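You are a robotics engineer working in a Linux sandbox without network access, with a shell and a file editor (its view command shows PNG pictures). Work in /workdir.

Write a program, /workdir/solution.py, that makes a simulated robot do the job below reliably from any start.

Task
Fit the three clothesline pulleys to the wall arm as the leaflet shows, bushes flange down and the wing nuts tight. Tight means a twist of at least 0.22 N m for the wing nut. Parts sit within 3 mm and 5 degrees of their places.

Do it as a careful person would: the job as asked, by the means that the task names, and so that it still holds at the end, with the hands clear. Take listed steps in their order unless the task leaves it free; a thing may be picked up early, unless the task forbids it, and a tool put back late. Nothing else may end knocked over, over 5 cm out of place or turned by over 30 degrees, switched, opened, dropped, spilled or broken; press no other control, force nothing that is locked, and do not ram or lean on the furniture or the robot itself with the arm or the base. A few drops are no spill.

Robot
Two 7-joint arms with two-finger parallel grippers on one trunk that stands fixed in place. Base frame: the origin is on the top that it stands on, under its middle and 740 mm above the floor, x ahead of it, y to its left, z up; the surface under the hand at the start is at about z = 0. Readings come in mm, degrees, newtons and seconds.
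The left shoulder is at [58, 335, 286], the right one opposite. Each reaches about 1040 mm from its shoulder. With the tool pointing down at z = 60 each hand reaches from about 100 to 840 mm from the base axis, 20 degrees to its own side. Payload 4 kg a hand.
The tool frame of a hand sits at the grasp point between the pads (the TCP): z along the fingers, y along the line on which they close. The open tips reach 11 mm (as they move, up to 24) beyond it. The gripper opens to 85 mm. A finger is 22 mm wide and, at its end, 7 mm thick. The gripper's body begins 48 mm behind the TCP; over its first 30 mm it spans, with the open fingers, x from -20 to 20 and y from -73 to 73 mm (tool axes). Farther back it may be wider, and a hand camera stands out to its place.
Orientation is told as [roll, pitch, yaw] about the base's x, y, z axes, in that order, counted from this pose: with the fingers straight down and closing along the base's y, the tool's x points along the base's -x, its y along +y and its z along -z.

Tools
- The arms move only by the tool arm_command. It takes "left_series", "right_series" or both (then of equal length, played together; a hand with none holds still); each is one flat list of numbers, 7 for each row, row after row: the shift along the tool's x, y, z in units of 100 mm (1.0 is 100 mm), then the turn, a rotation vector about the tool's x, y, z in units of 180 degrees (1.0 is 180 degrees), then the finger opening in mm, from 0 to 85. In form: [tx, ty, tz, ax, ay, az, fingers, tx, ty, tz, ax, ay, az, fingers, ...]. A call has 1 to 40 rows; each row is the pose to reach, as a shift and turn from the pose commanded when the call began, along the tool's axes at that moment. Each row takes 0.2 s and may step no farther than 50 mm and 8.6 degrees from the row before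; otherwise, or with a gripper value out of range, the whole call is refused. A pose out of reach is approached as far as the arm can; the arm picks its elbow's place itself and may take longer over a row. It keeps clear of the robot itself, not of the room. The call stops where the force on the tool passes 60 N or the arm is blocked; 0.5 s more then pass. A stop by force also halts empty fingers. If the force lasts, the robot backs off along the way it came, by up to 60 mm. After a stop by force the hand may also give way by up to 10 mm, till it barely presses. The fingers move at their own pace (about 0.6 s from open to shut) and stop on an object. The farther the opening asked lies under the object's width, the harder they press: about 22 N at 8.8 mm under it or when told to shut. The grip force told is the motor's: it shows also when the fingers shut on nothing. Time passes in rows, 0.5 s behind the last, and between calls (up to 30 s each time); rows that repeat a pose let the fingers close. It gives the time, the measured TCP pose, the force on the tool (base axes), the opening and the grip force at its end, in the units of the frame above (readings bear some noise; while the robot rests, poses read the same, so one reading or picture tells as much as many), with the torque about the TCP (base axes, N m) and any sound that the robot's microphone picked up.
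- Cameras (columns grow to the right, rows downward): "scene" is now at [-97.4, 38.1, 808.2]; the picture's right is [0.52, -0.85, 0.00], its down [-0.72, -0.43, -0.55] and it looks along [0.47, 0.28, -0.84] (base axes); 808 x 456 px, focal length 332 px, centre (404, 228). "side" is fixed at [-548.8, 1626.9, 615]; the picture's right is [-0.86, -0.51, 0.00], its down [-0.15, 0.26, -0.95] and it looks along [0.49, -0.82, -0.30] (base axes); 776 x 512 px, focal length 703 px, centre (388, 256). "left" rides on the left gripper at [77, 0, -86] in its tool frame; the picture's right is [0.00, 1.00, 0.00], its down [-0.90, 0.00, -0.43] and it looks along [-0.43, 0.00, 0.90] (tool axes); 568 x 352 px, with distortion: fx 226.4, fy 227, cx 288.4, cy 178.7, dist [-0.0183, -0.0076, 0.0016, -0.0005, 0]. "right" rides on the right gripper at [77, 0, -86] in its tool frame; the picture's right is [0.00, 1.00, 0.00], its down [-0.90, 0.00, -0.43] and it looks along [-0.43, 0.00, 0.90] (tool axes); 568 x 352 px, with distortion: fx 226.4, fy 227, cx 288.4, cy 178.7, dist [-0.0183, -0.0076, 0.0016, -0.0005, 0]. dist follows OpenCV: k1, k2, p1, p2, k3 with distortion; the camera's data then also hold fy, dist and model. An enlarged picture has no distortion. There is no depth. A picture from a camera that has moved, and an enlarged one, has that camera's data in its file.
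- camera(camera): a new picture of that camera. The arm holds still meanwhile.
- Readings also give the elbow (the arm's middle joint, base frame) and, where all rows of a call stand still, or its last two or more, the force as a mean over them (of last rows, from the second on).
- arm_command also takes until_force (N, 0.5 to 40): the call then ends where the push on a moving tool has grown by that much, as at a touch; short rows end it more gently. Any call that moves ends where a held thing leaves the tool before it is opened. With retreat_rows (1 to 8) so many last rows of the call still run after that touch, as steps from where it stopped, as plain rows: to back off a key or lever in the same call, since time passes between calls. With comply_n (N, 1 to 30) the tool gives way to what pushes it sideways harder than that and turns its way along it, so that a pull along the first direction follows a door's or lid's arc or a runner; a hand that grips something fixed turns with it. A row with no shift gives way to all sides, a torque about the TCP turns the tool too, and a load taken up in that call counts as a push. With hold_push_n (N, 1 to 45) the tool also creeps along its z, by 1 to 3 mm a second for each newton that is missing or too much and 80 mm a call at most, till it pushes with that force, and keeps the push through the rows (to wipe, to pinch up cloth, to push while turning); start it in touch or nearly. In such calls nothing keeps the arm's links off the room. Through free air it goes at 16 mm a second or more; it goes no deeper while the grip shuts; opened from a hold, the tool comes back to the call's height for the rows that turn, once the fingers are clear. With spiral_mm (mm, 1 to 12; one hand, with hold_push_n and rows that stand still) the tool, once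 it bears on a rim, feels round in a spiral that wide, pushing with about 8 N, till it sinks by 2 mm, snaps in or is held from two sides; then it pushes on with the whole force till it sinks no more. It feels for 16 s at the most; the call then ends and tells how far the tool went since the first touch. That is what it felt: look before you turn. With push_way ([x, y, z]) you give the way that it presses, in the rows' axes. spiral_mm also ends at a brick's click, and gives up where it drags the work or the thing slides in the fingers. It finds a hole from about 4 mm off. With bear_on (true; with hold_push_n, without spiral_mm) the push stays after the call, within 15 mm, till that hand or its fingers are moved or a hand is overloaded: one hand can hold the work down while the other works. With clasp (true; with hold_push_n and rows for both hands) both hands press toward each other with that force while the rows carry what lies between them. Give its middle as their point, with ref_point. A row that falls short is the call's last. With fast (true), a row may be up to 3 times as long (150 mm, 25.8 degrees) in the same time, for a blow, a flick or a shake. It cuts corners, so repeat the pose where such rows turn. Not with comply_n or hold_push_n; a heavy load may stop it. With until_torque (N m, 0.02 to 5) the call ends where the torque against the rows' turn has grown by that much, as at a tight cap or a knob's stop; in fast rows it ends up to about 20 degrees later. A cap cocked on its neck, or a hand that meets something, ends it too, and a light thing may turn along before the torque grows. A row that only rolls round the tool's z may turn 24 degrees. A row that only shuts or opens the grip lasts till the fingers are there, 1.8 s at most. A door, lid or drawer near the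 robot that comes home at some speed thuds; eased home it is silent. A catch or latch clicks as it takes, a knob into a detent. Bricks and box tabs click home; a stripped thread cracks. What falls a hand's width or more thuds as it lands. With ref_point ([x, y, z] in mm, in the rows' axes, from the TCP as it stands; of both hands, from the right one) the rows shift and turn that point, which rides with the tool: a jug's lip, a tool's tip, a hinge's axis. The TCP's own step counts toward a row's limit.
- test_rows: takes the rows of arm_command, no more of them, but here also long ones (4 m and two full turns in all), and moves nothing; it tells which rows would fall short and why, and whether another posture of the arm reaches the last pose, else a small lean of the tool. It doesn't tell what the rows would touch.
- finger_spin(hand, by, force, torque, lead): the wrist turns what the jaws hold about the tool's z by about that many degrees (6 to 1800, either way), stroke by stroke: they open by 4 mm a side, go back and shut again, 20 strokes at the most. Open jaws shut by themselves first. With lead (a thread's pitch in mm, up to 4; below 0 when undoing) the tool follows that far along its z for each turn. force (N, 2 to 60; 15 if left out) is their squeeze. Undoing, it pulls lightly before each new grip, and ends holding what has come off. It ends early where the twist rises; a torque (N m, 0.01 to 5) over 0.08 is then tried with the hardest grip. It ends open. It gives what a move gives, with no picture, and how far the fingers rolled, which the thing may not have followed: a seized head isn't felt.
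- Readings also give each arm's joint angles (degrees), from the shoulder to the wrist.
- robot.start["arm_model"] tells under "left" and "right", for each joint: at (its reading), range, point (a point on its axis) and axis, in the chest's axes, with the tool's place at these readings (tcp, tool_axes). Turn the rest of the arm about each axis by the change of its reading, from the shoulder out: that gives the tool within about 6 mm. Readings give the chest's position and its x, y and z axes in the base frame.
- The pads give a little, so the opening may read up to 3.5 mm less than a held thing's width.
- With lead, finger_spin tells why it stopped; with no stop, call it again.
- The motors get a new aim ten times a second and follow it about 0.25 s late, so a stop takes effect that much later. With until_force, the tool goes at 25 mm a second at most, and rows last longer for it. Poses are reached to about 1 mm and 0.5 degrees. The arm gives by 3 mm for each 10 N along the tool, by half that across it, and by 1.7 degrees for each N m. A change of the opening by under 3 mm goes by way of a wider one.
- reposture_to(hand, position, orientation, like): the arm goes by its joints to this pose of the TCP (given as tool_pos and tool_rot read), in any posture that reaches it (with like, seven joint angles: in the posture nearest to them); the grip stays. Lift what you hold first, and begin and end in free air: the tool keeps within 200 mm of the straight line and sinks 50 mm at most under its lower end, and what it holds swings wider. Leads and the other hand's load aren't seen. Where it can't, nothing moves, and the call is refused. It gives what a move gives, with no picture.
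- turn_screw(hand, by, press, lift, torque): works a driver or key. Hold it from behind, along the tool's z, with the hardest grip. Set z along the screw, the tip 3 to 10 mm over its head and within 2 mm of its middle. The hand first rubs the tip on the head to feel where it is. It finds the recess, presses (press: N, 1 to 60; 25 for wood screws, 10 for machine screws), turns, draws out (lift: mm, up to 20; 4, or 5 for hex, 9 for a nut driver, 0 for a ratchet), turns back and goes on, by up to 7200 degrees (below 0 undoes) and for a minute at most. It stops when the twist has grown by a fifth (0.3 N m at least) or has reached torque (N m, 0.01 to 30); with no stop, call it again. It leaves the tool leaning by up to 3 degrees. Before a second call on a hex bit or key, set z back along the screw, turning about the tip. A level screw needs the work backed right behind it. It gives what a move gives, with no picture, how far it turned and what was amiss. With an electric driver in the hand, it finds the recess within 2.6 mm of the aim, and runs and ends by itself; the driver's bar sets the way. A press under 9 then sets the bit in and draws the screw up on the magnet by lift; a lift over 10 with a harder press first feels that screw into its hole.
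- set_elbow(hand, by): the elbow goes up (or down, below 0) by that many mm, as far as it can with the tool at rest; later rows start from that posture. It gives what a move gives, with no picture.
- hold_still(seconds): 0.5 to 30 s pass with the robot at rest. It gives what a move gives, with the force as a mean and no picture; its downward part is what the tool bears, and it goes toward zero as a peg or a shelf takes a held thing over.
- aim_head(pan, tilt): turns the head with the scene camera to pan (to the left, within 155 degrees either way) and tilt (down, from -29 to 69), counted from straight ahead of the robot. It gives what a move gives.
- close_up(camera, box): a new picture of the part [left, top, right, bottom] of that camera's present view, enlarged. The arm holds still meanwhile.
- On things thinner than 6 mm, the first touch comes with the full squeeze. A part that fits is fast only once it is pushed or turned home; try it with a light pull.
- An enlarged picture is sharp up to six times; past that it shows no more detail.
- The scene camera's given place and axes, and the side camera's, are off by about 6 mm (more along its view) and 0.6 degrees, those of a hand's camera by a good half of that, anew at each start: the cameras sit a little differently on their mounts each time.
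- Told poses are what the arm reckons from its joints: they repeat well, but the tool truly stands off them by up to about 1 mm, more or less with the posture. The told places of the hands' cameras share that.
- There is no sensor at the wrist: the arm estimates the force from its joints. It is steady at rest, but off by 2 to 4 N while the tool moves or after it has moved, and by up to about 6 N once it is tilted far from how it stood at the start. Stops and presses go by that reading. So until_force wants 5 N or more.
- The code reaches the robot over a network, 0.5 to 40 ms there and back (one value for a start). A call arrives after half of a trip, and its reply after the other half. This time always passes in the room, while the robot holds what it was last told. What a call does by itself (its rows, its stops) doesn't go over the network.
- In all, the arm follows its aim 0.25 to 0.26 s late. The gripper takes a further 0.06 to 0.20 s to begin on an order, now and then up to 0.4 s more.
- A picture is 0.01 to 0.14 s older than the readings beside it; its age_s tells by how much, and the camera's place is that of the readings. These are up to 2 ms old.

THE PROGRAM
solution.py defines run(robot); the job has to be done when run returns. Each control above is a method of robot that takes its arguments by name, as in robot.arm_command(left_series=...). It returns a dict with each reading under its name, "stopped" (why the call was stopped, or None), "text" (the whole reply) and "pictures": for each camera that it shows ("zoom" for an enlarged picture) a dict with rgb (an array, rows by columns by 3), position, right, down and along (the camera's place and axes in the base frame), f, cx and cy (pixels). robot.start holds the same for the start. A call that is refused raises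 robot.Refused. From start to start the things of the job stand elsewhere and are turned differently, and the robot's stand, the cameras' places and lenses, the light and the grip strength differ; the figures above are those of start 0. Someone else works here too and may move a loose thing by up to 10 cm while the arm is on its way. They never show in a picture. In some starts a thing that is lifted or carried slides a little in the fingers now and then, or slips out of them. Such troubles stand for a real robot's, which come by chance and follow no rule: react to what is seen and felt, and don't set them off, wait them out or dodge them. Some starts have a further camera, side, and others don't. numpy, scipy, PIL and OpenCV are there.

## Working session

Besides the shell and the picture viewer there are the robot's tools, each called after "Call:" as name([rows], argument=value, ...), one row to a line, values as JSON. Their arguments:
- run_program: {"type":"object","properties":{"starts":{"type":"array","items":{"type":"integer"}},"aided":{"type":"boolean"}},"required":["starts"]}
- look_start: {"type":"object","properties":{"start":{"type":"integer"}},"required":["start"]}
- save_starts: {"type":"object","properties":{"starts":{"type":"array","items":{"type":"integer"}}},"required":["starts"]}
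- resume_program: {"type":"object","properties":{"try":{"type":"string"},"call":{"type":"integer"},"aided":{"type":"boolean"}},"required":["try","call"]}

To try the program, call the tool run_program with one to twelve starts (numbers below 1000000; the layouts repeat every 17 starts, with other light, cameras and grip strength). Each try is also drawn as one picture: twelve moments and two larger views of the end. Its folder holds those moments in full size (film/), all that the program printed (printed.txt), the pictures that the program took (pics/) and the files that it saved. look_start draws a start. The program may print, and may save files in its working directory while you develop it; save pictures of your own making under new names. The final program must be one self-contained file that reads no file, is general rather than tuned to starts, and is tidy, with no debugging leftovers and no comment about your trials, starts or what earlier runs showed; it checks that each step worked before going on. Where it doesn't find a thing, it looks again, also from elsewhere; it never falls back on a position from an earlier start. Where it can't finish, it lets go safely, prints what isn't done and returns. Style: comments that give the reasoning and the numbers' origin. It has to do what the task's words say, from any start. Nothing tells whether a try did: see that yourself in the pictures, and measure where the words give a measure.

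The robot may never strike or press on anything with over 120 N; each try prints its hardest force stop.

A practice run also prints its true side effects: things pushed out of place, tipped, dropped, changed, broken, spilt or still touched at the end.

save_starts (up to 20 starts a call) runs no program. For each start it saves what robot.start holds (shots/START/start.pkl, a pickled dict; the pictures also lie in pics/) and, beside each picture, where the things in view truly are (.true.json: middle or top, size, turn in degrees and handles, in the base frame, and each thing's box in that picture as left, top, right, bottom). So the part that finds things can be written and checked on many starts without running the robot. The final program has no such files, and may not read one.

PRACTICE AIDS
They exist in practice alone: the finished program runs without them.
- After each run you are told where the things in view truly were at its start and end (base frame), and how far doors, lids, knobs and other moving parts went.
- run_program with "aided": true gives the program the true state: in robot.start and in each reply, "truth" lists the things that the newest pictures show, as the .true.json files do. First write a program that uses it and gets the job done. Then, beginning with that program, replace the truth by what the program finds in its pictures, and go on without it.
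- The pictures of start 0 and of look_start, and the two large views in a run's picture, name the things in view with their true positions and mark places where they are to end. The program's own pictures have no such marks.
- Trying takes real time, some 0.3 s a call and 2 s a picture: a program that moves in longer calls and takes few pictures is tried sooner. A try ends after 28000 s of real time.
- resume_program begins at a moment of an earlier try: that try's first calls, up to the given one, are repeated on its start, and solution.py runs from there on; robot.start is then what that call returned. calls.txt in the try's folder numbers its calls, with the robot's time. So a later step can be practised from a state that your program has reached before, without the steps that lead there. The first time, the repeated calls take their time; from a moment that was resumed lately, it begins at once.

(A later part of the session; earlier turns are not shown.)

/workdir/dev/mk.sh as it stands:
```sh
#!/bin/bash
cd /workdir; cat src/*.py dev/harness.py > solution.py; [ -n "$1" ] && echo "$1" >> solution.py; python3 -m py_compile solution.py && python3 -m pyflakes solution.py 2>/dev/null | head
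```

```bash
cd /workdir && cat src/90_job.py dev/harness.py
```

```text
# ---------------------------------------------------------------------------
# The job.
# ---------------------------------------------------------------------------

# The hand leans only where it could not reach otherwise. Onto a stud it leans by 25 degrees at most.
LEANS = (0, -5, 5, -10, 10, -17, 17, -25, 25, -33, 33, -40)
RELAY_COST = 30.0    # seconds for putting a part down and taking it anew
IMPOSSIBLE = 1e4
SET_BACK = 45.0      # so far back, a held part does not hide the stud from the hand's camera
HUB_WIDTH = 17.0
PASS_WINGS = 56.0    # the opening at which the fingers go round the 41 mm wings
TWIST = 0.5          # N m: the 0.22 that is asked for, and twice the reading's noise
STROKE = 190.0       # a half turn brings the wings round to where they were; a little more in hand


def lean_cost(lean):
    return 0.04 * lean ** 2


def cheapest(stances):
    return min((stance.cost for stance in stances), default=IMPOSSIBLE)


class Job:
    def __init__(self, robot):
        link = Link(robot)
        self.world = World()
        self.arms = [Arm(link, "left"), Arm(link, "right")]
        self.mover = Mover(self.world, self.arms)
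        self.survey = Survey(link, self.world, self.mover)
        self.tight = set()

    # --- Where and how the hands can work ---

    def pick_stances(self, arm, part, lean):
        kind = part.kind
        opening = kind.width + 20
        routes = [descent(part.pose @ upright(0, 0, 0, yaw) @ kind.grip(lean), hand_balls(opening)) for yaw in kind.yaws()]
        return self.mover.stances(arm, routes, opening, self.world.clutter_solids(but_part=part))

    def table_stances(self, arm, load, place):
        opening = load.kind.width + 14
        carried = carried_balls(opening, load)
        routes = [descent(place @ upright(0, 0, 0, yaw) @ inverse(load.pose), carried) for yaw in load.kind.yaws()]
        return self.mover.stances(arm, routes, opening, self.world.clutter_solids(), load)

    def stud_stances(self, arm, load, index):
        kind = load.kind
        opening, pivot = kind.width + 14, self.world.stud(index)[:3, 3]
        carried, routes = carried_balls(opening, load), []
        for yaw in kind.yaws() if kind is GUARDS else range(0, 360, 15):
            pose = self.world.stud(index, NUT_START_Z if kind is NUTS else kind.seat_z) @ upright(0, 0, 0, yaw) @ inverse(load.pose)
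            routes.append(descent(pose, carried, SET_BACK))
            if kind is NUTS:
                routes[-1] += [turned_about(pose, pivot, angle * Z) for angle in (-45, -90)]
        return self.mover.stances(arm, routes, opening, self.world.clutter_solids(but_stud=index), load)

    def turning_stances(self, arms, index):
        """Stances whose pose is the end of a stroke, and whose hover is above its beginning.

        The pads touch the nut's tapered hub at two points only, so the hand may lean a little
        to any side and still drive it by a plain roll.
        """
        base, found = self.world.stack(index)[-1].pose[:3, 3], []
        for lean in (0, 4, 8, 12):
            routes = []
            for side, yaw in itertools.product(range(0, 360, 45 if lean else 360), range(0, 360, 15)):
                axes = turn(lean * turn(side * Z) @ X) @ turn(yaw * Z) @ FINGERS_DOWN
                tips_z = 3.5 + 13 * np.sin(np.radians(lean))  # clear of the guard, well below the hub's top at 11
                end = frame(base + tips_z * Z - tip_reach(HUB_WIDTH) * axes[:, 2], axes)
                seated = shifted(end, Z * (NUTS.seat_z - base[2]))
                stroke = [seated @ upright(0, 0, 0, -angle) for angle in np.linspace(0, STROKE, 9)]
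                routes.append([hover_over(stroke[-1], hand_balls(PASS_WINGS)), end, *stroke])
            clutter = self.world.clutter_solids(but_stud=index)
            found += [stance._replace(cost=3 * (stance.cost + lean)) for arm in arms
                      for stance in self.mover.stances(arm, routes, PASS_WINGS, clutter)]
            if cheapest(found) < 3 * (lean + 4):
                break
        return found

    def plan(self, kind):
        """Pairs the parts with the studs. Returns one pair: (part, stud, arm and lean that take
        the part, arm and lean that fit it). If the two differ, the part is put down between."""
        parts, studs = self.world.of_kind(kind), self.world.lacking(kind)
        for leans in (LEANS[:1], LEANS):
            ways = [(arm, lean) for arm in self.arms for lean in leans]
            extra = np.array([lean_cost(lean) + self.mover.switch_cost(arm) for arm, lean in ways])
            taking = np.array([[cheapest(self.pick_stances(arm, part, lean)) for arm, lean in ways] for part in parts])
            fitting = np.array([[cheapest(self.stud_stances(arm, Part(kind, inverse(kind.grip(lean))), index))
                                 if abs(lean) <= 25 else IMPOSSIBLE for arm, lean in ways] for index in studs])
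            # For each part, stud, way to take and way to fit.
            costs = (taking + extra)[:, None, :, None] + fitting[None, :, None, :] + (1 - np.eye(len(ways))) * (RELAY_COST + extra)
            best = costs.min((2, 3))
            pairs = list(zip(*linear_sum_assignment(best)))
            if max(best[pair] for pair in pairs) < 10:
                break
        k, m = min(pairs, key=lambda pair: best[pair])
        if best[k, m] >= IMPOSSIBLE:
            raise Trouble(f"no {kind.name} can be brought to a stud")
        take, fit = np.unravel_index(costs[k, m].argmin(), costs.shape[2:])
        return parts[k], studs[m], ways[take], ways[fit]

    # --- Handling parts ---

    def pick(self, arm, part, lean):
        kind, world = part.kind, self.world

        def look(arm):
            nonlocal part
            if part in world.loose:
                world.loose.remove(part)
            self.survey.scan(arm)
            before, part = part, min(world.of_kind(kind), key=lambda other: apart(other.pose, part.pose), default=None)
            if part is None or apart(part.pose, before.pose) > 120:
                self.survey.forget(before.middle(), 130)
                raise Trouble(f"the {kind.name} is no longer there")

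        arm.set_fingers(kind.width + 20)
        stance = self.mover.approach(lambda: self.pick_stances(arm, part, lean), look)
        if arm.feel(stance.hover, stance.pose) and arm.pose()[2, 3] > stance.pose[2, 3] + 3:
            raise Trouble(f"the fingers met something above the {kind.name}")
        arm.set_fingers(0)
        # The pads give, so the opening reads up to 3.5 mm less than the part's width.
        if not -4 < arm.opening() - kind.width < 2.5:
            raise Trouble(f"the fingers did not close on the {kind.name}")
        world.loose.remove(part)
        arm.load = Part(kind, inverse(kind.grip(lean)))
        self.mover.rise(arm)

    def let_go(self, arm):
        arm.load = None
        arm.set_fingers(arm.opening() + 15)
        self.mover.rise(arm)

    def put_down(self, arm, taker=None):
        """Stands the held part on a free spot, from which the taker (arm, lean) can take it well."""
        kind, world = arm.load.kind, self.world
        spots = apply(world.table, grid(40, (TABLE_HALF[0] - 100) * X, (TABLE_HALF[1] - 100) * Y))
        spots = spots[np.argsort(length(spots - arm.pose()[:3, 3]))]
        place = None

        def stances():
            nonlocal place
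            balls = np.c_[spots + 15 * Z, np.full(len(spots), kind.radius())]
            free = np.minimum(gaps(balls, world.clutter_solids() + world.room_solids()) - 30, ball_gaps(balls, MAST_BALLS) - 80)
            for spot, yaw in itertools.product(spots[free > 0], range(0, kind.period or 1, 45)):
                place = upright(*spot, yaw)
                if not taker or cheapest(self.pick_stances(taker[0], Part(kind, place), taker[1])) < 4:
                    found = self.table_stances(arm, arm.load, place)
                    if cheapest(found) < 4:
                        return found
            return []

        def look(arm):
            self.survey.scan(arm)
            self.survey.refit_load(arm)

        stance = self.mover.approach(stances, look)
        arm.feel(stance.hover, shifted(stance.pose, 6 * Z))
        arm.feel(shifted(stance.pose, -1.5 * Z), stride=2.5)
        if arm.held().pose[2, 3] > 5:
            raise Trouble(f"the {kind.name} met something above the table")
        world.loose.append(Part(kind, place))
        self.let_go(arm)

    def mount(self, arm, index):
        """Puts the held part on the stud."""
        kind, world = arm.load.kind, self.world
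        rest_z = NUT_START_Z if kind is NUTS else kind.seat_z

        def look(arm):
            self.survey.refit_wall_arm(arm, index)
            self.survey.refit_load(arm)

        for _ in range(3):
            stance = self.mover.approach(lambda: self.stud_stances(arm, arm.load, index), look)
            entry = shifted(stance.pose, Z * (STUD_TOP_Z + 4 - rest_z))
            arm.move(hover_over(stance.pose, arm.carried_balls()), entry, stride=10.0)
            arm.settle()
            arm.feel(entry, shifted(stance.pose, -1.5 * Z), stride=2.5)
            if arm.held().pose[2, 3] < rest_z + 1.8:
                break
            self.mover.rise(arm)
        else:
            raise Trouble(f"the {kind.name} does not go onto the stud")
        if kind is NUTS:
            arm.swing(world.stud(index)[:3, 3], -90)
        yaw = heading((inverse(world.wall_arm) @ arm.held().pose)[:3, 0])
        self.let_go(arm)
        part = self.survey.refit_on_stud(arm, index, Part(kind, upright(0, 0, rest_z, yaw)), 16 * (kind is NUTS))
        if part is None:
            self.survey.forget(world.stud(index)[:3, 3], 250)
            raise Trouble(f"the {kind.name} has not stayed on the stud")
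        world.fitted[index].append(part)

    def fit_one(self, kind):
        self.survey.search(kind)
        part, index, taker, fitter = self.plan(kind)
        arm, lean = taker
        if not arm.camera.calibrated:
            return self.survey.calibrate(arm)
        self.pick(arm, part, lean)
        if fitter == taker:
            self.mount(arm, index)
        else:
            self.put_down(arm, fitter)

    # --- Tightening ---

    def follow_nut(self, arm, index, turns):
        """Looks where the nut is now. It shows, too, if the wall arm has given way a little."""
        world = self.world
        nut = self.survey.refit_on_stud(arm, index, world.fitted[index][-1], turns, height_leeway=0.5)
        if nut is None:
            world.wall_arm_sure = False
            raise Trouble("the wing nut is not seen on its stud")
        world.wall_arm = world.wall_arm @ frame(nut.pose[:3, 3] * (1, 1, 0))
        world.fitted[index][-1].pose = upright(0, 0, max(nut.pose[2, 3], NUTS.seat_z), heading(nut.pose[:3, 0]))

    def twist(self, arm, stroke):
        """Turns the gripped nut by the stroke at the most; tells whether it has become tight."""
        zero = arm.reading("torque")[2]
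        # Pressed down, the light wall arm holds on to the table rather than turn with the nut.
        arm.move(shifted(arm.aim, -4.5 * Z))
        if arm.roll(stroke, until_torque=0.25):
            for _ in range(12):
                if arm.reading("torque")[2] - zero > TWIST:
                    return True
                arm.roll(3)
        return False

    def tighten(self, index):
        """Runs the nut down by half turns. It is held by its hub with the wings across the
        pads, whose edges then drive the wings; held by its tips it would slip at 0.2 N m."""
        world = self.world
        best = min(self.turning_stances(self.arms, index), key=self.mover.effort, default=None)
        if best is None:
            raise Trouble("no hand can turn the wing nut")
        arm, nut = best.arm, world.fitted[index][-1]
        if not arm.camera.calibrated:
            return self.survey.calibrate(arm)
        arm.set_fingers(PASS_WINGS)
        stance = self.mover.approach(lambda: self.turning_stances([arm], index), lambda _: self.follow_nut(arm, index, 90))
        planned = apply(world.stud(index), nut.pose[:3, 3])

        def before_end(axis):
            return heading(axis) - heading(stance.pose[:3, 1])

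        # The nut has about 13 half turns to go.
        for _ in range(22):
            pose = world.stud(index) @ nut.pose
            now = wrapped(before_end(arm.aim[:3, 1]) - 90) + 90
            if arm.feel(shifted(stance.pose, pose[:3, 3] - planned) @ upright(0, 0, 0, -now)):
                raise Trouble("the fingers met something beside the wing nut")
            # A nut that has lagged a little is pushed into line by the closing pads.
            stroke = min((before_end(pose[:3, 0]) - 35) % 180 + 35, STROKE)
            arm.roll(now - stroke)
            arm.set_fingers(0)
            if self.twist(arm, stroke):
                self.tight.add(index)
                return self.let_go(arm)
            turned = stroke - before_end(arm.aim[:3, 1])
            turned = wrapped(turned - 90) + 90
            nut.pose = upright(0, 0, -PITCH * turned / 360, -turned) @ nut.pose
            arm.set_fingers(PASS_WINGS)
            self.follow_nut(arm, index, 32)
        raise Trouble("the wing nut does not get tight")

    # --- The order of things ---

    def free_hand(self, arm):
        """After a trouble: lets go of what is fixed, puts down what is carried, and comes up."""
        if arm.load and arm.opening() < arm.load.kind.width - 6:
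            arm.load = None
            self.survey.unseen[:] = True
        if not arm.load and arm.fingers == 0:
            self.let_go(arm)
        self.mover.rise(arm)

    def next_step(self):
        """What is to be done next, or None if the job is done."""
        world = self.world
        if world.table is None:
            return self.survey.find_room
        if world.doubt > HAND_ERROR:
            return self.survey.measure_leaflet
        if not world.wall_arm_sure:
            return self.survey.measure_wall_arm
        for arm in self.arms:
            if arm.load:
                return lambda: self.put_down(arm)
        for index in set(range(3)) - set(world.lacking(NUTS)) - self.tight:
            return lambda: self.tighten(index)
        for kind in KINDS:
            if world.lacking(kind):
                return lambda: self.fit_one(kind)
        return None

    def work(self):
        troubles = 0
        while troubles < 25:
            try:
                for arm in self.arms:
                    self.free_hand(arm)
                step = self.next_step()
                if step is None:
                    return
                step()
            except Trouble as trouble:
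                print(f"Trying anew: {trouble}.")
                troubles += 1
                self.mover.shun_last()


def run(robot):
    Job(robot).work()


# ======== development harness ========
import json, time, traceback, pickle, sys
np.set_printoptions(suppress=True, precision=2, linewidth=200)
_LOG = []
_T0 = time.time()
def six(T): return np.r_[T[:3,3],Rotation.from_matrix(T[:3,:3]).as_euler('xyz',degrees=True)].round(2)
def log(*a):
    with open('log.txt','a') as f: print(*a,file=f)
class Proxy:
    def __init__(s,robot): s._r=robot; s.start=robot.start; s.Refused=robot.Refused; s.n=0; s.truth=robot.start.get('truth'); s.time=0
    def __getattr__(s,name):
        def call(**k):
            t=time.time()
            try: r=getattr(s._r,name)(**k)
            except s.Refused as e:
                log('   REFUSED',name,{a:b for a,b in k.items() if 'series' not in a},e); raise
            s.n+=1; s.time=r.get('time_s',s.time)
            h=k.get('hand') or ('left' if 'left_series' in k else 'right' if 'right_series' in k else None)
            if r.get('truth') is not None: s.truth=r['truth']
            rec={a:b for a,b in r.items() if a not in('pictures','text')}
            with open('calls.jsonl','a') as f: print(json.dumps(dict(n=s.n,name=name,args=k,r=rec),default=lambda o:np.asarray(o).tolist()),file=f)
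            if h:
                extra={a:b for a,b in r.items() if a not in('text','truth','pictures','stopped','time_s') and not a.startswith(('left_','right_','chest','head'))}
                log('   %d t%.0f'%(s.n,s.time),name[:6],h[0],len(k.get(h+'_series',[]))//7,{a:b for a,b in k.items() if a.startswith(('until','hold','spiral'))} or '',r[h+'_tool_pos'],r[h+'_tool_rot'],'F',r[h+'_ft_force'],'T',r[h+'_torque'][2],'op',r[h+'_opening'],'q',np.round(r[h+'_joint angles']).astype(int),r['stopped'] or '',extra or '')
            elif name!='hold_still': log('   %d t%.0f'%(s.n,s.time),name,k)
            return r
        return call
NAMES={'bush':'flanged bush','sheave':'pulley sheave','guard':'line guard','wing nut':'wing nut'}
SHAPE_NAME={id(BUSH):'flanged bush',id(SHEAVE):'pulley sheave',id(GUARD):'line guard',id(NUT):'wing nut',id(STUD):'stud',id(WALL_ARM):'wall arm'}
def true_near(name,p):
    c=[t for t in (PROXY.truth or []) if t['name']==name]
    if not c: return ''
    t=min(c,key=lambda t:length(np.array(t['centre'][:2])-p[:2])); return 'true %s z%s yaw %s tilt %s'%(t['centre'][:2],t['foot_top_z'][0],t['yaw'],t['tilt'])
_locate=locate
def locate(view,shape,pose,shifts,leeway,turns=0*Z,screens=(),axes=np.eye(3)):
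    t=time.process_time(); s,p=_locate(view,shape,pose,shifts,leeway,turns,screens,axes); name=SHAPE_NAME[id(shape)]
    c=apply(p,[-22.5,0,0]) if name=='wall arm' else p[:3,3]
    log('  locate',name,'%.2f'%s,np.r_[c,six(p)[3:]].round(1),'moved',(p-pose)[:3,3].round(1),true_near('wall arm' if name=='stud' else name,c),'%.1fs'%(time.process_time()-t))
    with open('locate.pkl','ab') as f:
        pickle.dump(dict(n=PROXY.n,name=name,pose=pose,shifts=shifts,leeway=leeway,turns=turns,axes=axes,result=(s,p),mounting=inverse(view.told)@view.pose,blocked=cv2.imencode('.png',view.blocked)[1],
            screens=[(SHAPE_NAME.get(id(a)) or 2*abs(a.solids[0].outline[:,0]).min()-.4,b) for a,b in screens]),f)
    return s,p
def short(v):
    if isinstance(v,Arm): return v.hand
    if isinstance(v,Part): return '%s%s'%(v.kind.name,six(v.pose)[[0,1,2,5]].round())
    if isinstance(v,Kind): return v.name
    if isinstance(v,Stance): return 'stance(%s %s q%s cost %.1f)'%(v.arm.hand,six(v.pose).round(),v.joints.round(),v.cost)
    if isinstance(v,np.ndarray): return str(six(v)) if v.shape==(4,4) else 'arr%s'%(v.shape,)
    if isinstance(v,(tuple,list)): return '('+', '.join(map(short,v[:5]))+')'
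    if isinstance(v,float): return '%.2f'%v
    return '' if callable(v) or isinstance(v,Sight) else str(v)
def trace(owner,names):
    for name in names.split():
        f=getattr(owner,name) if owner else globals()[name]
        def g(*a,f=f,name=name,**k):
            if owner: log(name.upper(),*[short(v) for v in a[1:]])
            t=time.process_time(); r=f(*a,**k)
            if r is not None or not owner: log(' ',name,'->',short(r),'%.1fs'%(time.process_time()-t))
            return r
        if owner: setattr(owner,name,g)
        else: globals()[name]=g
trace(Job,'plan pick put_down mount tighten'); trace(Mover,'travel make_room')
trace(Survey,'find_room measure_leaflet measure_wall_arm scan search calibrate refit_load')
trace(None,'find_table find_leaflet find_deck identify kinds_by_colour')
_print=print
def print(*a,**k):
    if 'file' not in k: log('PRINT',*a); a=('[%d t%.0f]'%(PROXY.n,PROXY.time),)+tuple(str(v)[:200] for v in a)
    _print(*a,**k)
def state(job):
    w=job.world; pk=lambda p:p and (KINDS.index(p.kind),p.pose)
    return dict(world={k:v for k,v in vars(w).items() if k not in('loose','fitted')},loose=[pk(p) for p in w.loose],fitted=[[pk(p) for p in f] for f in w.fitted],tight=set(job.tight),unseen=job.survey.unseen.copy(),
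        arms=[(a.camera.mounting,a.camera.calibrated,a.fingers,pk(a.load),a.camera.on_hand,a.camera.first.f,a.camera.first.centre,a.camera.first.size) for a in job.arms])
_next=Job.next_step
def next_step(job):
    log('STEP at call',PROXY.n,'real %.0f cpu %.0f'%(time.time()-_T0,time.process_time()),[len(f) for f in job.world.fitted],[a.camera.mounting[:3,3].round(1) for a in job.arms],'loose',len(job.world.loose))
    with open('states.pkl','ab') as f: pickle.dump((PROXY.n,state(job)),f)
    if STOP(job): return None
    return _next(job)
Job.next_step=next_step
STOP=lambda job:False
_run=run
def run(robot):
    global PROXY
    PROXY=Proxy(robot)
    try: _run(PROXY)
    except Exception: log(traceback.format_exc()); print(traceback.format_exc()[-600:][:200]); _print(traceback.format_exc()[-500:])
    print('end real %.0f cpu %.0f'%(time.time()-_T0,time.process_time()))
_foreground=foreground
def foreground(view,table):
    with open('scans.pkl','ab') as f: pickle.dump(dict(n=PROXY.n,mounting=inverse(view.told)@view.pose,blocked=cv2.imencode('.png',view.blocked)[1],table=table,truth=PROXY.truth),f)
    if not TRUE_BLOBS: return _foreground(view,table)
    s=Sight(view.pose,view.f,view.centre,view.size); levels=np.zeros((*view.blocked.shape,3))
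    for t in PROXY.truth:
        for k in KINDS:
            if NAMES[k.name]==t['name']:
                old=s.blocked.copy(); s.block(points_in(Part(k,upright(*t['centre'][:2],t['foot_top_z'][0],t['yaw']+90*(k is NUTS))).solid()))
                levels[s.blocked>old,0]={BUSHES:1,GUARDS:-1}.get(k,.2)
    return s.blocked>0,levels
TRUE_BLOBS=False
```

```bash
cd /workdir && grep -v "locate\|identify\|kinds_by" runs/014_start0/log.txt | cut -c1-190 | sed -n 1,400p | grep -v "^   [0-9]" | head -70; dev/mk.sh "TRUE_BLOBS=True; STOP=lambda job: time.time()-_T0>3000"
```

```text
STEP at call 0 real 0 cpu 0 [0, 0, 0] [array([0., 0., 0.]), array([0., 0., 0.])] loose 0
FIND_ROOM
  find_table -> (0.54036415, [320. 200.   0.   0.   0.   0.]) 0.1s
  find_leaflet -> (0.916179, [522.   230.     0.     0.     0.    -0.62]) 0.6s
  find_deck -> (0.974077, [342.5 126.5   0.    0.    0.  -86.5]) 1.8s
STEP at call 8 real 16 cpu 3 [0, 0, 0] [array([0., 0., 0.]), array([0., 0., 0.])] loose 0
MEASURE_LEAFLET
TRAVEL stance(left [ 586.   85.  380.  180.    0. -145.] q[ 25.  41.   0.  32.  -0. 106. 120.] cost 2.3)
  find_leaflet -> (0.65149206, [514.5  228.5    0.     0.     0.    -0.62]) 0.0s
STEP at call 11 real 28 cpu 5 [0, 0, 0] [array([0., 0., 0.]), array([0., 0., 0.])] loose 0
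MEASURE_WALL_ARM
TRAVEL stance(left [ 433. -114.  380. -180.    0. -170.] q[ 50.  41.  -0.  32.   0. 106. 120.] cost 0.0)
MAKE_ROOM right stance(left [ 433. -114.  380. -180.    0. -170.] q[ 50.  41.  -0.  32.   0. 106. 120.] cost 0.0)
  make_room -> (arr(7,), arr(7,)) 2.4s
  find_deck -> (0.9562813, [348.48 124.23   0.     0.     0.   -85.  ]) 0.2s
STEP at call 16 real 50 cpu 10 [0, 0, 0] [array([0., 0., 0.]), array([0., 0., 0.])] loose 0
SEARCH bush
TRAVEL stance(left [ 336.    1.  380. -180.    0. -170.] q[ 50.  16.   0.  74.  -0.  90. 120.] cost 0.0)
SCAN left
PLAN bush
  plan -> (bush[506. 622.   0.   0.], 0, (left, 0), (left, 0)) 2.7s
CALIBRATE left
TRAVEL stance(left [418. -73. 107. 180.   0. 171.] q[ 48.  42.  -0.  83.   0.  55. 141.] cost 0.0)
STEP at call 41 real 103 cpu 20 [0, 0, 0] [array([ 0.1, -0.4,  3.9]), array([0., 0., 0.])] loose 11
SEARCH bush
PLAN bush
  plan -> (bush[506. 622.   0.   0.], 0, (left, 0), (left, 0)) 2.7s
PICK left bush[506. 622.   0.   0.] 0
TRAVEL stance(left [506. 622.  31. 180.   0. -45.] q[-33.  41.   0.  84.  -0.  56.  78.] cost 0.0)
SCAN left
MOUNT left 0
TRAVEL stance(left [ 337.  232.   47. -180.    0. -115.] q[ 11.  16.  -0. 128.   0.  36. 104.] cost 4.3)
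REFIT_LOAD left
STEP at call 66 real 166 cpu 24 [1, 0, 0] [array([ 0.1, -0.4,  3.9]), array([0., 0., 0.])] loose 10
SEARCH bush
PLAN bush
  plan -> (bush[227. 281.   0.   0.], 1, (right, 0), (right, 0)) 1.9s
CALIBRATE right
TRAVEL stance(right [ 185. -106.  107.  180.    0.   -0.] q[ 61.  15.   0. 137.  -0.  28. -61.] cost 0.0)
STEP at call 75 real 185 cpu 27 [1, 0, 0] [array([ 0.1, -0.4,  3.9]), array([2.5, 1.9, 3.5])] loose 10
SEARCH bush
PLAN bush
  plan -> (bush[227. 281.   0.   0.], 1, (right, 0), (right, 0)) 1.6s
PICK right bush[227. 281.   0.   0.] 0
TRAVEL stance(right [227. 281.  31. 180.   0.  90.] q[75. 54. -0. 56.  0. 70. 15.] cost 0.0)
MAKE_ROOM left stance(right [227. 281.  31. 180.   0.  90.] q[75. 54. -0. 56.  0. 70. 15.] cost 0.0)
  make_room -> (arr(7,), arr(7,)) 0.0s
SCAN right
MOUNT right 1
TRAVEL stance(right [349. 126.  47. 180.   0.  95.] q[55. 37.  0. 90. -0. 54. 41.] cost 4.3)
REFIT_LOAD right
STEP at call 99 real 247 cpu 29 [1, 1, 0] [array([ 0.1, -0.4,  3.9]), array([2.5, 1.9, 3.5])] loose 9
SEARCH bush
PLAN bush
  plan -> (bush[139. 300.   0.   0.], 2, (right, -25), (right, -25)) 0.9s
PICK right bush[139. 300.   0.   0.] -25
TRAVEL stance(right [146. 298.  31. 180.  25. -15.] q[ 70.  55.  -0.  59. -27.  70. -75.] cost 3.8)
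MAKE_ROOM left stance(right [146. 298.  31. 180.  25. -15.] q[ 70.  55.  -0.  59. -27.  70. -75.] cost 3.8)
  make_room -> (arr(7,), arr(7,)) 0.0s
SCAN right
MOUNT right 2
TRAVEL stance(right [365.  21.  47. 180.  25. -11.] q[ 41.  40.   0.  89. -21.  68. -40.] cost 5.1)
REFIT_LOAD right
STEP at call 121 real 296 cpu 31 [1, 1, 1] [array([ 0.1, -0.4,  3.9]), array([2.5, 1.9, 3.5])] loose 8
SEARCH sheave
TRAVEL stance(right [ 450. -148.  380.  180.    0.   85.] q[25. 16.  0. 74. -0. 90. 60.] cost 0.0)
SCAN right
TRAVEL stance(left [450. 512. 380. 180.   0.  25.] q[-25.  16.  -0.  74.   0.  90.   0.] cost 0.0)
SCAN left
PLAN sheave
```

Call:
run_program(starts=[0,4,5,9,10,13], aided=true)

```text
start 0: the program ran to its end; ended at 1153 s after 706 calls; force stops 0; side effects: none; picture: runs/015_start0/film.png
truly, at the start (base frame, mm): wall arm middle [347.0, 150.0, 40.0], turned -85.0 degrees; flanged bush middle [230.0, 282.0, 12.0], turned 63.0 degrees; pulley sheave middle [348.0, 453.0, 9.0], turned -9.0 degrees; line guard middle [187.0, -103.0, 18.0], turned 0.0 degrees; flanged bush middle [142.0, 301.0, 12.0], turned 128.0 degrees; pulley sheave middle [193.0, 619.0, 9.0], turned 165.0 degrees; line guard middle [596.0, -91.0, 18.0], turned -62.0 degrees; flanged bush middle [507.0, 620.0, 12.0], turned 145.0 degrees; pulley sheave middle [386.0, 561.0, 9.0], turned -45.0 degrees; line guard middle [273.0, -241.0, 18.0], turned 129.0 degrees; wing nut middle [195.0, -216.0, 11.0], turned 161.0 degrees; wing nut middle [457.0, -3.0, 11.0], turned 179.0 degrees; wing nut middle [418.0, -70.0, 11.0], turned -129.0 degrees; leaflet middle [616.0, 226.0, 133.0], turned -91.0 degrees
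truly, at the end (base frame, mm): wall arm middle [334.0, 146.0, 40.0], turned -87.0 degrees; flanged bush middle [331.0, 229.0, 28.0], turned 40.0 degrees; pulley sheave middle [331.0, 229.0, 28.0], turned -23.0 degrees; line guard middle [335.0, 125.0, 27.0], turned 90.0 degrees; flanged bush middle [336.0, 124.0, 28.0], turned 117.0 degrees; pulley sheave middle [342.0, 18.0, 28.0], turned 63.0 degrees; line guard middle [340.0, 19.0, 27.0], turned -90.0 degrees; flanged bush middle [341.0, 19.0, 28.0], turned -2.0 degrees; pulley sheave middle [336.0, 124.0, 28.0], turned -57.0 degrees; line guard middle [330.0, 230.0, 27.0], turned 90.0 degrees; wing nut middle [330.0, 229.0, 56.0], turned 154.0 degrees; wing nut middle [340.0, 19.0, 56.0], turned 173.0 degrees; wing nut middle [335.0, 124.0, 56.0], turned -112.0 degrees; leaflet middle [616.0, 226.0, 133.0], turned -91.0 degrees
[225 t348] Trying anew: no posture reaches the place.
[294 t452] Trying anew: the wing nut is not seen on its stud.
[317 t496] Trying anew: the wing nut is not seen on its stud.
[441 t697] Trying anew: the wing nut is not seen on its stud.
[448 t714] Trying anew: the wing nut is not seen on its stud.
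[510 t814] Trying anew: the wing nut is not seen on its stud.
[588 t949] Trying anew: the wing nut is not seen on its stud.
[627 t1024] Trying anew: the wing nut is not seen on its stud.
[668 t1090] Trying anew: the wing nut is not seen on its stud.
[672 t1099] Trying anew: the wall arm is not seen well.
[706 t1153] end real 1866 cpu 80

start 4: the program ran to its end; ended at 729 s after 473 calls; force stops 0; side effects: none; picture: runs/015_start4/film.png
truly, at the start (base frame, mm): wall arm middle [330.0, 335.0, 40.0], turned 131.0 degrees; flanged bush middle [606.0, 276.0, 12.0], turned 176.0 degrees; pulley sheave middle [439.0, 519.0, 9.0], turned -153.0 degrees; line guard middle [30.0, 118.0, 18.0], turned 13.0 degrees; flanged bush middle [255.0, 87.0, 12.0], turned 173.0 degrees; pulley sheave middle [370.0, 136.0, 9.0], turned 42.0 degrees; line guard middle [139.0, 178.0, 18.0], turned 143.0 degrees; flanged bush middle [505.0, 319.0, 12.0], turned -49.0 degrees; pulley sheave middle [654.0, 219.0, 9.0], turned 46.0 degrees; line guard middle [507.0, 132.0, 18.0], turned 142.0 degrees; wing nut middle [-74.0, -143.0, 11.0], turned 10.0 degrees; wing nut middle [42.0, -210.0, 11.0], turned -5.0 degrees; wing nut middle [213.0, 124.0, 11.0], turned -12.0 degrees; leaflet middle [508.0, -84.0, 133.0], turned -135.0 degrees
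truly, at the end (base frame, mm): wall arm middle [346.0, 340.0, 40.0], turned 120.0 degrees; flanged bush middle [282.0, 450.0, 28.0], turned 148.0 degrees; pulley sheave middle [387.0, 268.0, 28.0], turned 86.0 degrees; line guard middle [387.0, 269.0, 27.0], turned -63.0 degrees; flanged bush middle [387.0, 268.0, 28.0], turned 113.0 degrees; pulley sheave middle [335.0, 359.0, 28.0], turned 58.0 degrees; line guard middle [282.0, 450.0, 27.0], turned 120.0 degrees; flanged bush middle [335.0, 359.0, 28.0], turned -33.0 degrees; pulley sheave middle [281.0, 450.0, 28.0], turned 34.0 degrees; line guard middle [335.0, 360.0, 27.0], turned -60.0 degrees; wing nut middle [-74.0, -143.0, 11.0], turned 10.0 degrees; wing nut middle [42.0, -210.0, 11.0], turned -5.0 degrees; wing nut middle [387.0, 268.0, 56.0], turned 44.0 degrees; leaflet middle [508.0, -84.0, 133.0], turned -135.0 degrees
[317 t502] Trying anew: the wing nut is not seen on its stud.
[322 t511] Trying anew: the wall arm is not seen well.
[380 t596] Trying anew: the wing nut is not seen on its stud.
[473 t729] Trying anew: there is no free way for the right arm.
[473 t729] Trying anew: there is no free way for the right arm.
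[473 t729] Trying anew: there is no free way for the right arm.
[473 t729] Trying anew: there is no free way for the right arm.
[473 t729] Trying anew: there is no free way for the right arm.
[473 t729] Trying anew: there is no free way for the right arm.
[473 t729] Trying anew: there is no free way for the right arm.
[473 t729] Trying anew: there is no free way for the right arm.
[473 t729] Trying anew: there is no free way for the right arm.
[473 t729] Trying anew: there is no free way for the right arm.
[473 t729] Trying anew: there is no free way for the right arm.
[473 t729] Trying anew: there is no free way for the right arm.
[473 t729] Trying anew: there is no free way for the right arm.
[473 t729] Trying anew: there is no free way for the right arm.
[473 t729] Trying anew: there is no free way for the right arm.
[473 t729] Trying anew: there is no free way for the right arm.
[473 t729] Trying anew: there is no free way for the right arm.
[473 t729] Trying anew: there is no free way for the right arm.
[473 t729] Trying anew: there is no free way for the right arm.
[473 t729] Trying anew: there is no free way for the right arm.
[473 t729] Trying anew: there is no free way for the right arm.
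[473 t729] Trying anew: there is no free way for the right arm.
[473 t729] end real 1470 cpu 366

start 5: the program ran to its end; ended at 1054 s after 677 calls; force stops 0; side effects: none; picture: runs/015_start5/film.png
truly, at the start (base frame, mm): wall arm middle [186.0, 176.0, 40.0], turned 172.0 degrees; flanged bush middle [61.0, 435.0, 12.0], turned -14.0 degrees; pulley sheave middle [467.0, 531.0, 9.0], turned 135.0 degrees; line guard middle [196.0, 49.0, 18.0], turned 139.0 degrees; flanged bush middle [324.0, 391.0, 12.0], turned -12.0 degrees; pulley sheave middle [355.0, 295.0, 9.0], turned -174.0 degrees; line guard middle [446.0, -192.0, 18.0], turned -51.0 degrees; flanged bush middle [210.0, 464.0, 12.0], turned -72.0 degrees; pulley sheave middle [217.0, 331.0, 9.0], turned 23.0 degrees; line guard middle [114.0, -222.0, 18.0], turned -143.0 degrees; wing nut middle [306.0, -145.0, 11.0], turned 20.0 degrees; wing nut middle [394.0, 92.0, 11.0], turned 139.0 degrees; wing nut middle [202.0, -106.0, 11.0], turned -104.0 degrees; leaflet middle [552.0, 110.0, 133.0], turned -84.0 degrees
truly, at the end (base frame, mm): wall arm middle [188.0, 179.0, 40.0], turned 170.0 degrees; flanged bush middle [62.0, 201.0, 28.0], turned -10.0 degrees; pulley sheave middle [270.0, 166.0, 28.0], turned 125.0 degrees; line guard middle [61.0, 201.0, 27.0], turned 170.0 degrees; flanged bush middle [270.0, 166.0, 28.0], turned -114.0 degrees; pulley sheave middle [166.0, 184.0, 28.0], turned -168.0 degrees; line guard middle [165.0, 183.0, 27.0], turned -13.0 degrees; flanged bush middle [166.0, 183.0, 28.0], turned -70.0 degrees; pulley sheave middle [62.0, 201.0, 28.0], turned 14.0 degrees; line guard middle [268.0, 165.0, 27.0], turned 167.0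 degrees; wing nut middle [166.0, 183.0, 56.0], turned 65.0 degrees; wing nut middle [269.0, 165.0, 56.0], turned 144.0 degrees; wing nut middle [62.0, 201.0, 63.0], turned 125.0 degrees; leaflet middle [552.0, 110.0, 133.0], turned -84.0 degrees
[95 t136] Trying anew: there is no free way for the left arm.
[389 t637] Trying anew: the wing nut is not seen on its stud.
[551 t864] Trying anew: the wing nut is not seen on its stud.
[555 t876] Trying anew: the wall arm is not seen well.
[677 t1054] Trying anew: no hand can turn the wing nut.
[677 t1054] Trying anew: no hand can turn the wing nut.
[677 t1054] Trying anew: no hand can turn the wing nut.
[677 t1054] Trying anew: no hand can turn the wing nut.
[677 t1054] Trying anew: no hand can turn the wing nut.
[677 t1054] Trying anew: no hand can turn the wing nut.
[677 t1054] Trying anew: no hand can turn the wing nut.
[677 t1054] Trying anew: no hand can turn the wing nut.
[677 t1054] Trying anew: no hand can turn the wing nut.
[677 t1054] Trying anew: no hand can turn the wing nut.
[677 t1054] Trying anew: no hand can turn the wing nut.
[677 t1054] Trying anew: no hand can turn the wing nut.
[677 t1054] Trying anew: no hand can turn the wing nut.
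[677 t1054] Trying anew: no hand can turn the wing nut.
[677 t1054] Trying anew: no hand can turn the wing nut.
[677 t1054] Trying anew: no hand can turn the wing nut.
[677 t1054] Trying anew: no hand can turn the wing nut.
[677 t1054] Trying anew: no hand can turn the wing nut.
[677 t1054] Trying anew: no hand can turn the wing nut.
[677 t1054] Trying anew: no hand can turn the wing nut.
[677 t1054] Trying anew: no hand can turn the wing nut.
[677 t1054] end real 1780 cpu 98

start 9: the program ran to its end; ended at 478 s after 293 calls; force stops 0; side effects: none; picture: runs/015_start9/film.png
truly, at the start (base frame, mm): wall arm middle [285.0, 180.0, 40.0], turned -91.0 degrees; flanged bush middle [433.0, 467.0, 12.0], turned -101.0 degrees; pulley sheave middle [418.0, 229.0, 9.0], turned -114.0 degrees; line guard middle [132.0, 55.0, 18.0], turned 64.0 degrees; flanged bush middle [132.0, 256.0, 12.0], turned 89.0 degrees; pulley sheave middle [313.0, 416.0, 9.0], turned -171.0 degrees; line guard middle [392.0, 63.0, 18.0], turned 139.0 degrees; flanged bush middle [379.0, 161.0, 12.0], turned -3.0 degrees; pulley sheave middle [97.0, 428.0, 9.0], turned 37.0 degrees; line guard middle [81.0, -105.0, 18.0], turned 19.0 degrees; wing nut middle [509.0, -187.0, 11.0], turned -42.0 degrees; wing nut middle [385.0, -157.0, 11.0], turned -132.0 degrees; wing nut middle [243.0, -101.0, 11.0], turned -9.0 degrees; leaflet middle [569.0, 150.0, 133.0], turned -90.0 degrees
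truly, at the end (base frame, mm): wall arm middle [285.0, 181.0, 40.0], turned -91.0 degrees; flanged bush middle [285.0, 53.0, 28.0], turned -146.0 degrees; pulley sheave middle [286.0, 264.0, 28.0], turned -55.0 degrees; line guard middle [75.0, 62.0, 14.0], turned -53.0 degrees; flanged bush middle [286.0, 263.0, 28.0], turned 110.0 degrees; pulley sheave middle [285.0, 53.0, 28.0], turned 68.0 degrees; line guard middle [285.0, 158.0, 27.0], turned 89.0 degrees; flanged bush middle [285.0, 159.0, 28.0], turned -18.0 degrees; pulley sheave middle [286.0, 158.0, 28.0], turned -135.0 degrees; line guard middle [286.0, 263.0, 27.0], turned 89.0 degrees; wing nut middle [509.0, -187.0, 11.0], turned -42.0 degrees; wing nut middle [385.0, -157.0, 11.0], turned -132.0 degrees; wing nut middle [243.0, -101.0, 11.0], turned -9.0 degrees; leaflet middle [569.0, 150.0, 133.0], turned -90.0 degrees
[69 t112] Trying anew: the fingers did not close on the bush.
[120 t190] Trying anew: the wall arm is not where it was.
[267 t434] Trying anew: the guard has left the left hand.
[293 t478] Trying anew: no guard can be brought to a stud.
[293 t478] Trying anew: no guard can be brought to a stud.
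[293 t478] Trying anew: no guard can be brought to a stud.
[293 t478] Trying anew: no guard can be brought to a stud.
[293 t478] Trying anew: no guard can be brought to a stud.
[293 t478] Trying anew: no guard can be brought to a stud.
[293 t478] Trying anew: no guard can be brought to a stud.
[293 t478] Trying anew: no guard can be brought to a stud.
[293 t478] Trying anew: no guard can be brought to a stud.
[293 t478] Trying anew: no guard can be brought to a stud.
[293 t478] Trying anew: no guard can be brought to a stud.
[293 t478] Trying anew: no guard can be brought to a stud.
[293 t478] Trying anew: no guard can be brought to a stud.
[293 t478] Trying anew: no guard can be brought to a stud.
[293 t478] Trying anew: no guard can be brought to a stud.
[293 t478] Trying anew: no guard can be brought to a stud.
[293 t478] Trying anew: no guard can be brought to a stud.
[293 t478] Trying anew: no guard can be brought to a stud.
[293 t478] Trying anew: no guard can be brought to a stud.
[293 t478] Trying anew: no guard can be brought to a stud.
[293 t478] Trying anew: no guard can be brought to a stud.
[293 t478] Trying anew: no guard can be brought to a stud.
[293 t478] end real 727 cpu 48

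start 10: the program ran to its end; ended at 1044 s after 628 calls; force stops 0; side effects: none; picture: runs/015_start10/film.png
truly, at the start (base frame, mm): wall arm middle [325.0, 285.0, 40.0], turned 178.0 degrees; flanged bush middle [202.0, 389.0, 12.0], turned -173.0 degrees; pulley sheave middle [321.0, 118.0, 9.0], turned 34.0 degrees; line guard middle [273.0, -40.0, 18.0], turned -173.0 degrees; flanged bush middle [446.0, 538.0, 12.0], turned -174.0 degrees; pulley sheave middle [233.0, 487.0, 9.0], turned -176.0 degrees; line guard middle [432.0, -192.0, 18.0], turned 148.0 degrees; flanged bush middle [102.0, 466.0, 12.0], turned 31.0 degrees; pulley sheave middle [132.0, 556.0, 9.0], turned -104.0 degrees; line guard middle [444.0, -53.0, 18.0], turned -11.0 degrees; wing nut middle [308.0, -189.0, 11.0], turned 155.0 degrees; wing nut middle [407.0, 54.0, 11.0], turned 148.0 degrees; wing nut middle [204.0, -240.0, 11.0], turned 47.0 degrees; leaflet middle [605.0, 301.0, 133.0], turned -89.0 degrees
truly, at the end (base frame, mm): wall arm middle [329.0, 369.0, 40.0], turned 129.0 degrees; flanged bush middle [315.0, 387.0, 28.0], turned 148.0 degrees; pulley sheave middle [247.0, 467.0, 28.0], turned 27.0 degrees; line guard middle [247.0, 468.0, 27.0], turned -51.0 degrees; flanged bush middle [382.0, 306.0, 28.0], turned 118.0 degrees; pulley sheave middle [315.0, 387.0, 28.0], turned 159.0 degrees; line guard middle [381.0, 306.0, 27.0], turned 126.0 degrees; flanged bush middle [248.0, 468.0, 28.0], turned -80.0 degrees; pulley sheave middle [382.0, 306.0, 28.0], turned 141.0 degrees; line guard middle [315.0, 387.0, 27.0], turned -53.0 degrees; wing nut middle [315.0, 387.0, 56.0], turned 76.0 degrees; wing nut middle [407.0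, 54.0, 11.0], turned 148.0 degrees; wing nut middle [381.0, 305.0, 56.0], turned 31.0 degrees; leaflet middle [605.0, 301.0, 133.0], turned -89.0 degrees
[341 t547] Trying anew: the wing nut is not seen on its stud.
[345 t554] Trying anew: the wall arm is not seen well.
[353 t576] Trying anew: the wing nut is not seen on its stud.
[356 t584] Trying anew: the wall arm is not seen well.
[359 t589] Trying anew: the wall arm is not seen well.
[413 t678] Trying anew: the wing nut is not seen on its stud.
[497 t819] Trying anew: the wing nut is not seen on its stud.
[520 t869] Trying anew: the wing nut is not seen on its stud.
[559 t943] Trying anew: the wing nut is not seen on its stud.
[628 t1044] Trying anew: no wing nut can be brought to a stud.
[628 t1044] Trying anew: no wing nut can be brought to a stud.
[628 t1044] Trying anew: no wing nut can be brought to a stud.
[628 t1044] Trying anew: no wing nut can be brought to a stud.
[628 t1044] Trying anew: no wing nut can be brought to a stud.
[628 t1044] Trying anew: no wing nut can be brought to a stud.
[628 t1044] Trying anew: no wing nut can be brought to a stud.
[628 t1044] Trying anew: no wing nut can be brought to a stud.
[628 t1044] Trying anew: no wing nut can be brought to a stud.
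[628 t1044] Trying anew: no wing nut can be brought to a stud.
[628 t1044] Trying anew: no wing nut can be brought to a stud.
[628 t1044] Trying anew: no wing nut can be brought to a stud.
[628 t1044] Trying anew: no wing nut can be brought to a stud.
[628 t1044] Trying anew: no wing nut can be brought to a stud.
[628 t1044] Trying anew: no wing nut can be brought to a stud.
[628 t1044] Trying anew: no wing nut can be brought to a stud.
[628 t1044] end real 1625 cpu 78

start 13: the program ran to its end; ended at 1401 s after 660 calls; force stops 0; side effects: none; picture: runs/015_start13/film.png
truly, at the start (base frame, mm): wall arm middle [283.0, 130.0, 40.0], turned -89.0 degrees; flanged bush middle [92.0, 229.0, 12.0], turned -122.0 degrees; pulley sheave middle [152.0, 306.0, 9.0], turned 92.0 degrees; line guard middle [403.0, 68.0, 18.0], turned 87.0 degrees; flanged bush middle [54.0, 460.0, 12.0], turned 89.0 degrees; pulley sheave middle [105.0, 61.0, 9.0], turned -52.0 degrees; line guard middle [452.0, -179.0, 18.0], turned -116.0 degrees; flanged bush middle [401.0, 498.0, 12.0], turned -147.0 degrees; pulley sheave middle [414.0, 308.0, 9.0], turned -105.0 degrees; line guard middle [46.0, -101.0, 18.0], turned -18.0 degrees; wing nut middle [587.0, -221.0, 11.0], turned -16.0 degrees; wing nut middle [386.0, -86.0, 11.0], turned 145.0 degrees; wing nut middle [334.0, -238.0, 11.0], turned 144.0 degrees; leaflet middle [569.0, 100.0, 133.0], turned -90.0 degrees
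truly, at the end (base frame, mm): wall arm middle [283.0, 130.0, 40.0], turned -89.0 degrees; flanged bush middle [282.0, 212.0, 28.0], turned 165.0 degrees; pulley sheave middle [282.0, 212.0, 28.0], turned 89.0 degrees; line guard middle [403.0, 68.0, 18.0], turned 87.0 degrees; flanged bush middle [284.0, 107.0, 28.0], turned 83.0 degrees; pulley sheave middle [286.0, 2.0, 28.0], turned -82.0 degrees; line guard middle [452.0, -179.0, 18.0], turned -116.0 degrees; flanged bush middle [285.0, 2.0, 28.0], turned 66.0 degrees; pulley sheave middle [329.0, 214.0, 17.0], turned 59.0 degrees; line guard middle [46.0, -101.0, 18.0], turned -18.0 degrees; wing nut middle [587.0, -221.0, 11.0], turned -16.0 degrees; wing nut middle [386.0, -86.0, 11.0], turned 145.0 degrees; wing nut middle [334.0, -238.0, 11.0], turned 144.0 degrees; leaflet middle [569.0, 100.0, 133.0], turned -90.0 degrees
[138 t218] Trying anew: the sheave has left the left hand.
[152 t244] Trying anew: there is no free way for the right arm.
[235 t419] Trying anew: there is no free way for the right arm.
[235 t419] Trying anew: there is no free way for the right arm.
[235 t419] Trying anew: there is no free way for the right arm.
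[235 t419] Trying anew: there is no free way for the right arm.
[235 t419] Trying anew: there is no free way for the right arm.
[235 t419] Trying anew: there is no free way for the right arm.
[292 t559] Trying anew: the sheave is no longer there.
[341 t675] Trying anew: no sheave is to be seen.
[355 t704] Trying anew: the sheave is no longer there.
[399 t796] Trying anew: no sheave is to be seen.
[424 t845] Trying anew: the sheave is no longer there.
[437 t870] Trying anew: there is no free way for the left arm.
[453 t916] Trying anew: no sheave is to be seen.
[462 t932] Trying anew: the sheave is no longer there.
[491 t1005] Trying anew: there is no free way for the right arm.
[532 t1126] Trying anew: the sheave is no longer there.
[540 t1142] Trying anew: the sheave is no longer there.
[556 t1178] Trying anew: the sheave is no longer there.
[570 t1205] Trying anew: the sheave is no longer there.
[583 t1225] Trying anew: no sheave is to be seen.
[595 t1249] Trying anew: the sheave is no longer there.
[623 t1314] Trying anew: the sheave is no longer there.
[660 t1401] Trying anew: the sheave is no longer there.
[660 t1401] end real 1849 cpu 415
```

View /workdir/runs/015_start0/film.png

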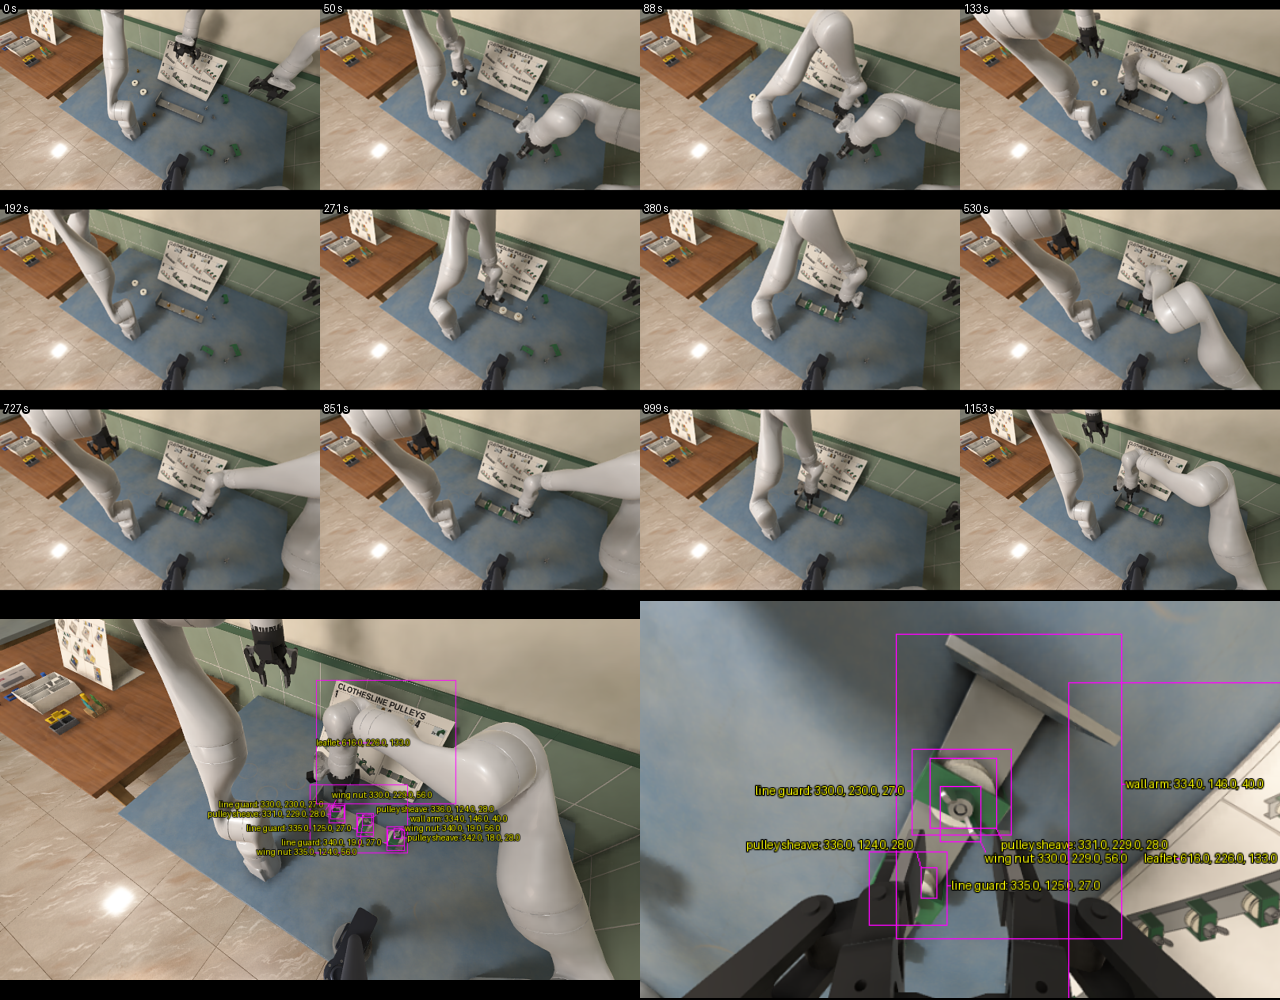

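```bash
cd /workdir && ls runs/015_start0 && grep -n "TIGHTEN\|PRINT\|MOUNT" runs/015_start0/log.txt | cut -c1-120
```

```text
calls.jsonl
calls.txt
film
film.png
locate.pkl
log.txt
pics
printed.txt
scans.pkl
solution.py
states.pkl
119:MOUNT left 2
181:MOUNT right 0
218:MOUNT right 1
253:MOUNT left 2
293:MOUNT left 1
328:MOUNT left 0
362:MOUNT left 0
396:MOUNT left 1
428:PRINT Trying anew: no posture reaches the place.
445:MOUNT left 2
481:MOUNT left 1
500:TIGHTEN 1
530:PRINT Trying anew: the wing nut is not seen on its stud.
541:TIGHTEN 1
562:PRINT Trying anew: the wing nut is not seen on its stud.
573:TIGHTEN 1
666:MOUNT right 2
685:TIGHTEN 2
715:PRINT Trying anew: the wing nut is not seen on its stud.
726:TIGHTEN 2
731:PRINT Trying anew: the wing nut is not seen on its stud.
741:TIGHTEN 2
802:PRINT Trying anew: the wing nut is not seen on its stud.
813:TIGHTEN 2
868:MOUNT left 0
887:TIGHTEN 0
909:PRINT Trying anew: the wing nut is not seen on its stud.
920:TIGHTEN 0
957:PRINT Trying anew: the wing nut is not seen on its stud.
968:TIGHTEN 0
1009:PRINT Trying anew: the wing nut is not seen on its stud.
1019:PRINT Trying anew: the wall arm is not seen well.
1029:TIGHTEN 0
1063:PRINT end real 1866 cpu 80
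```

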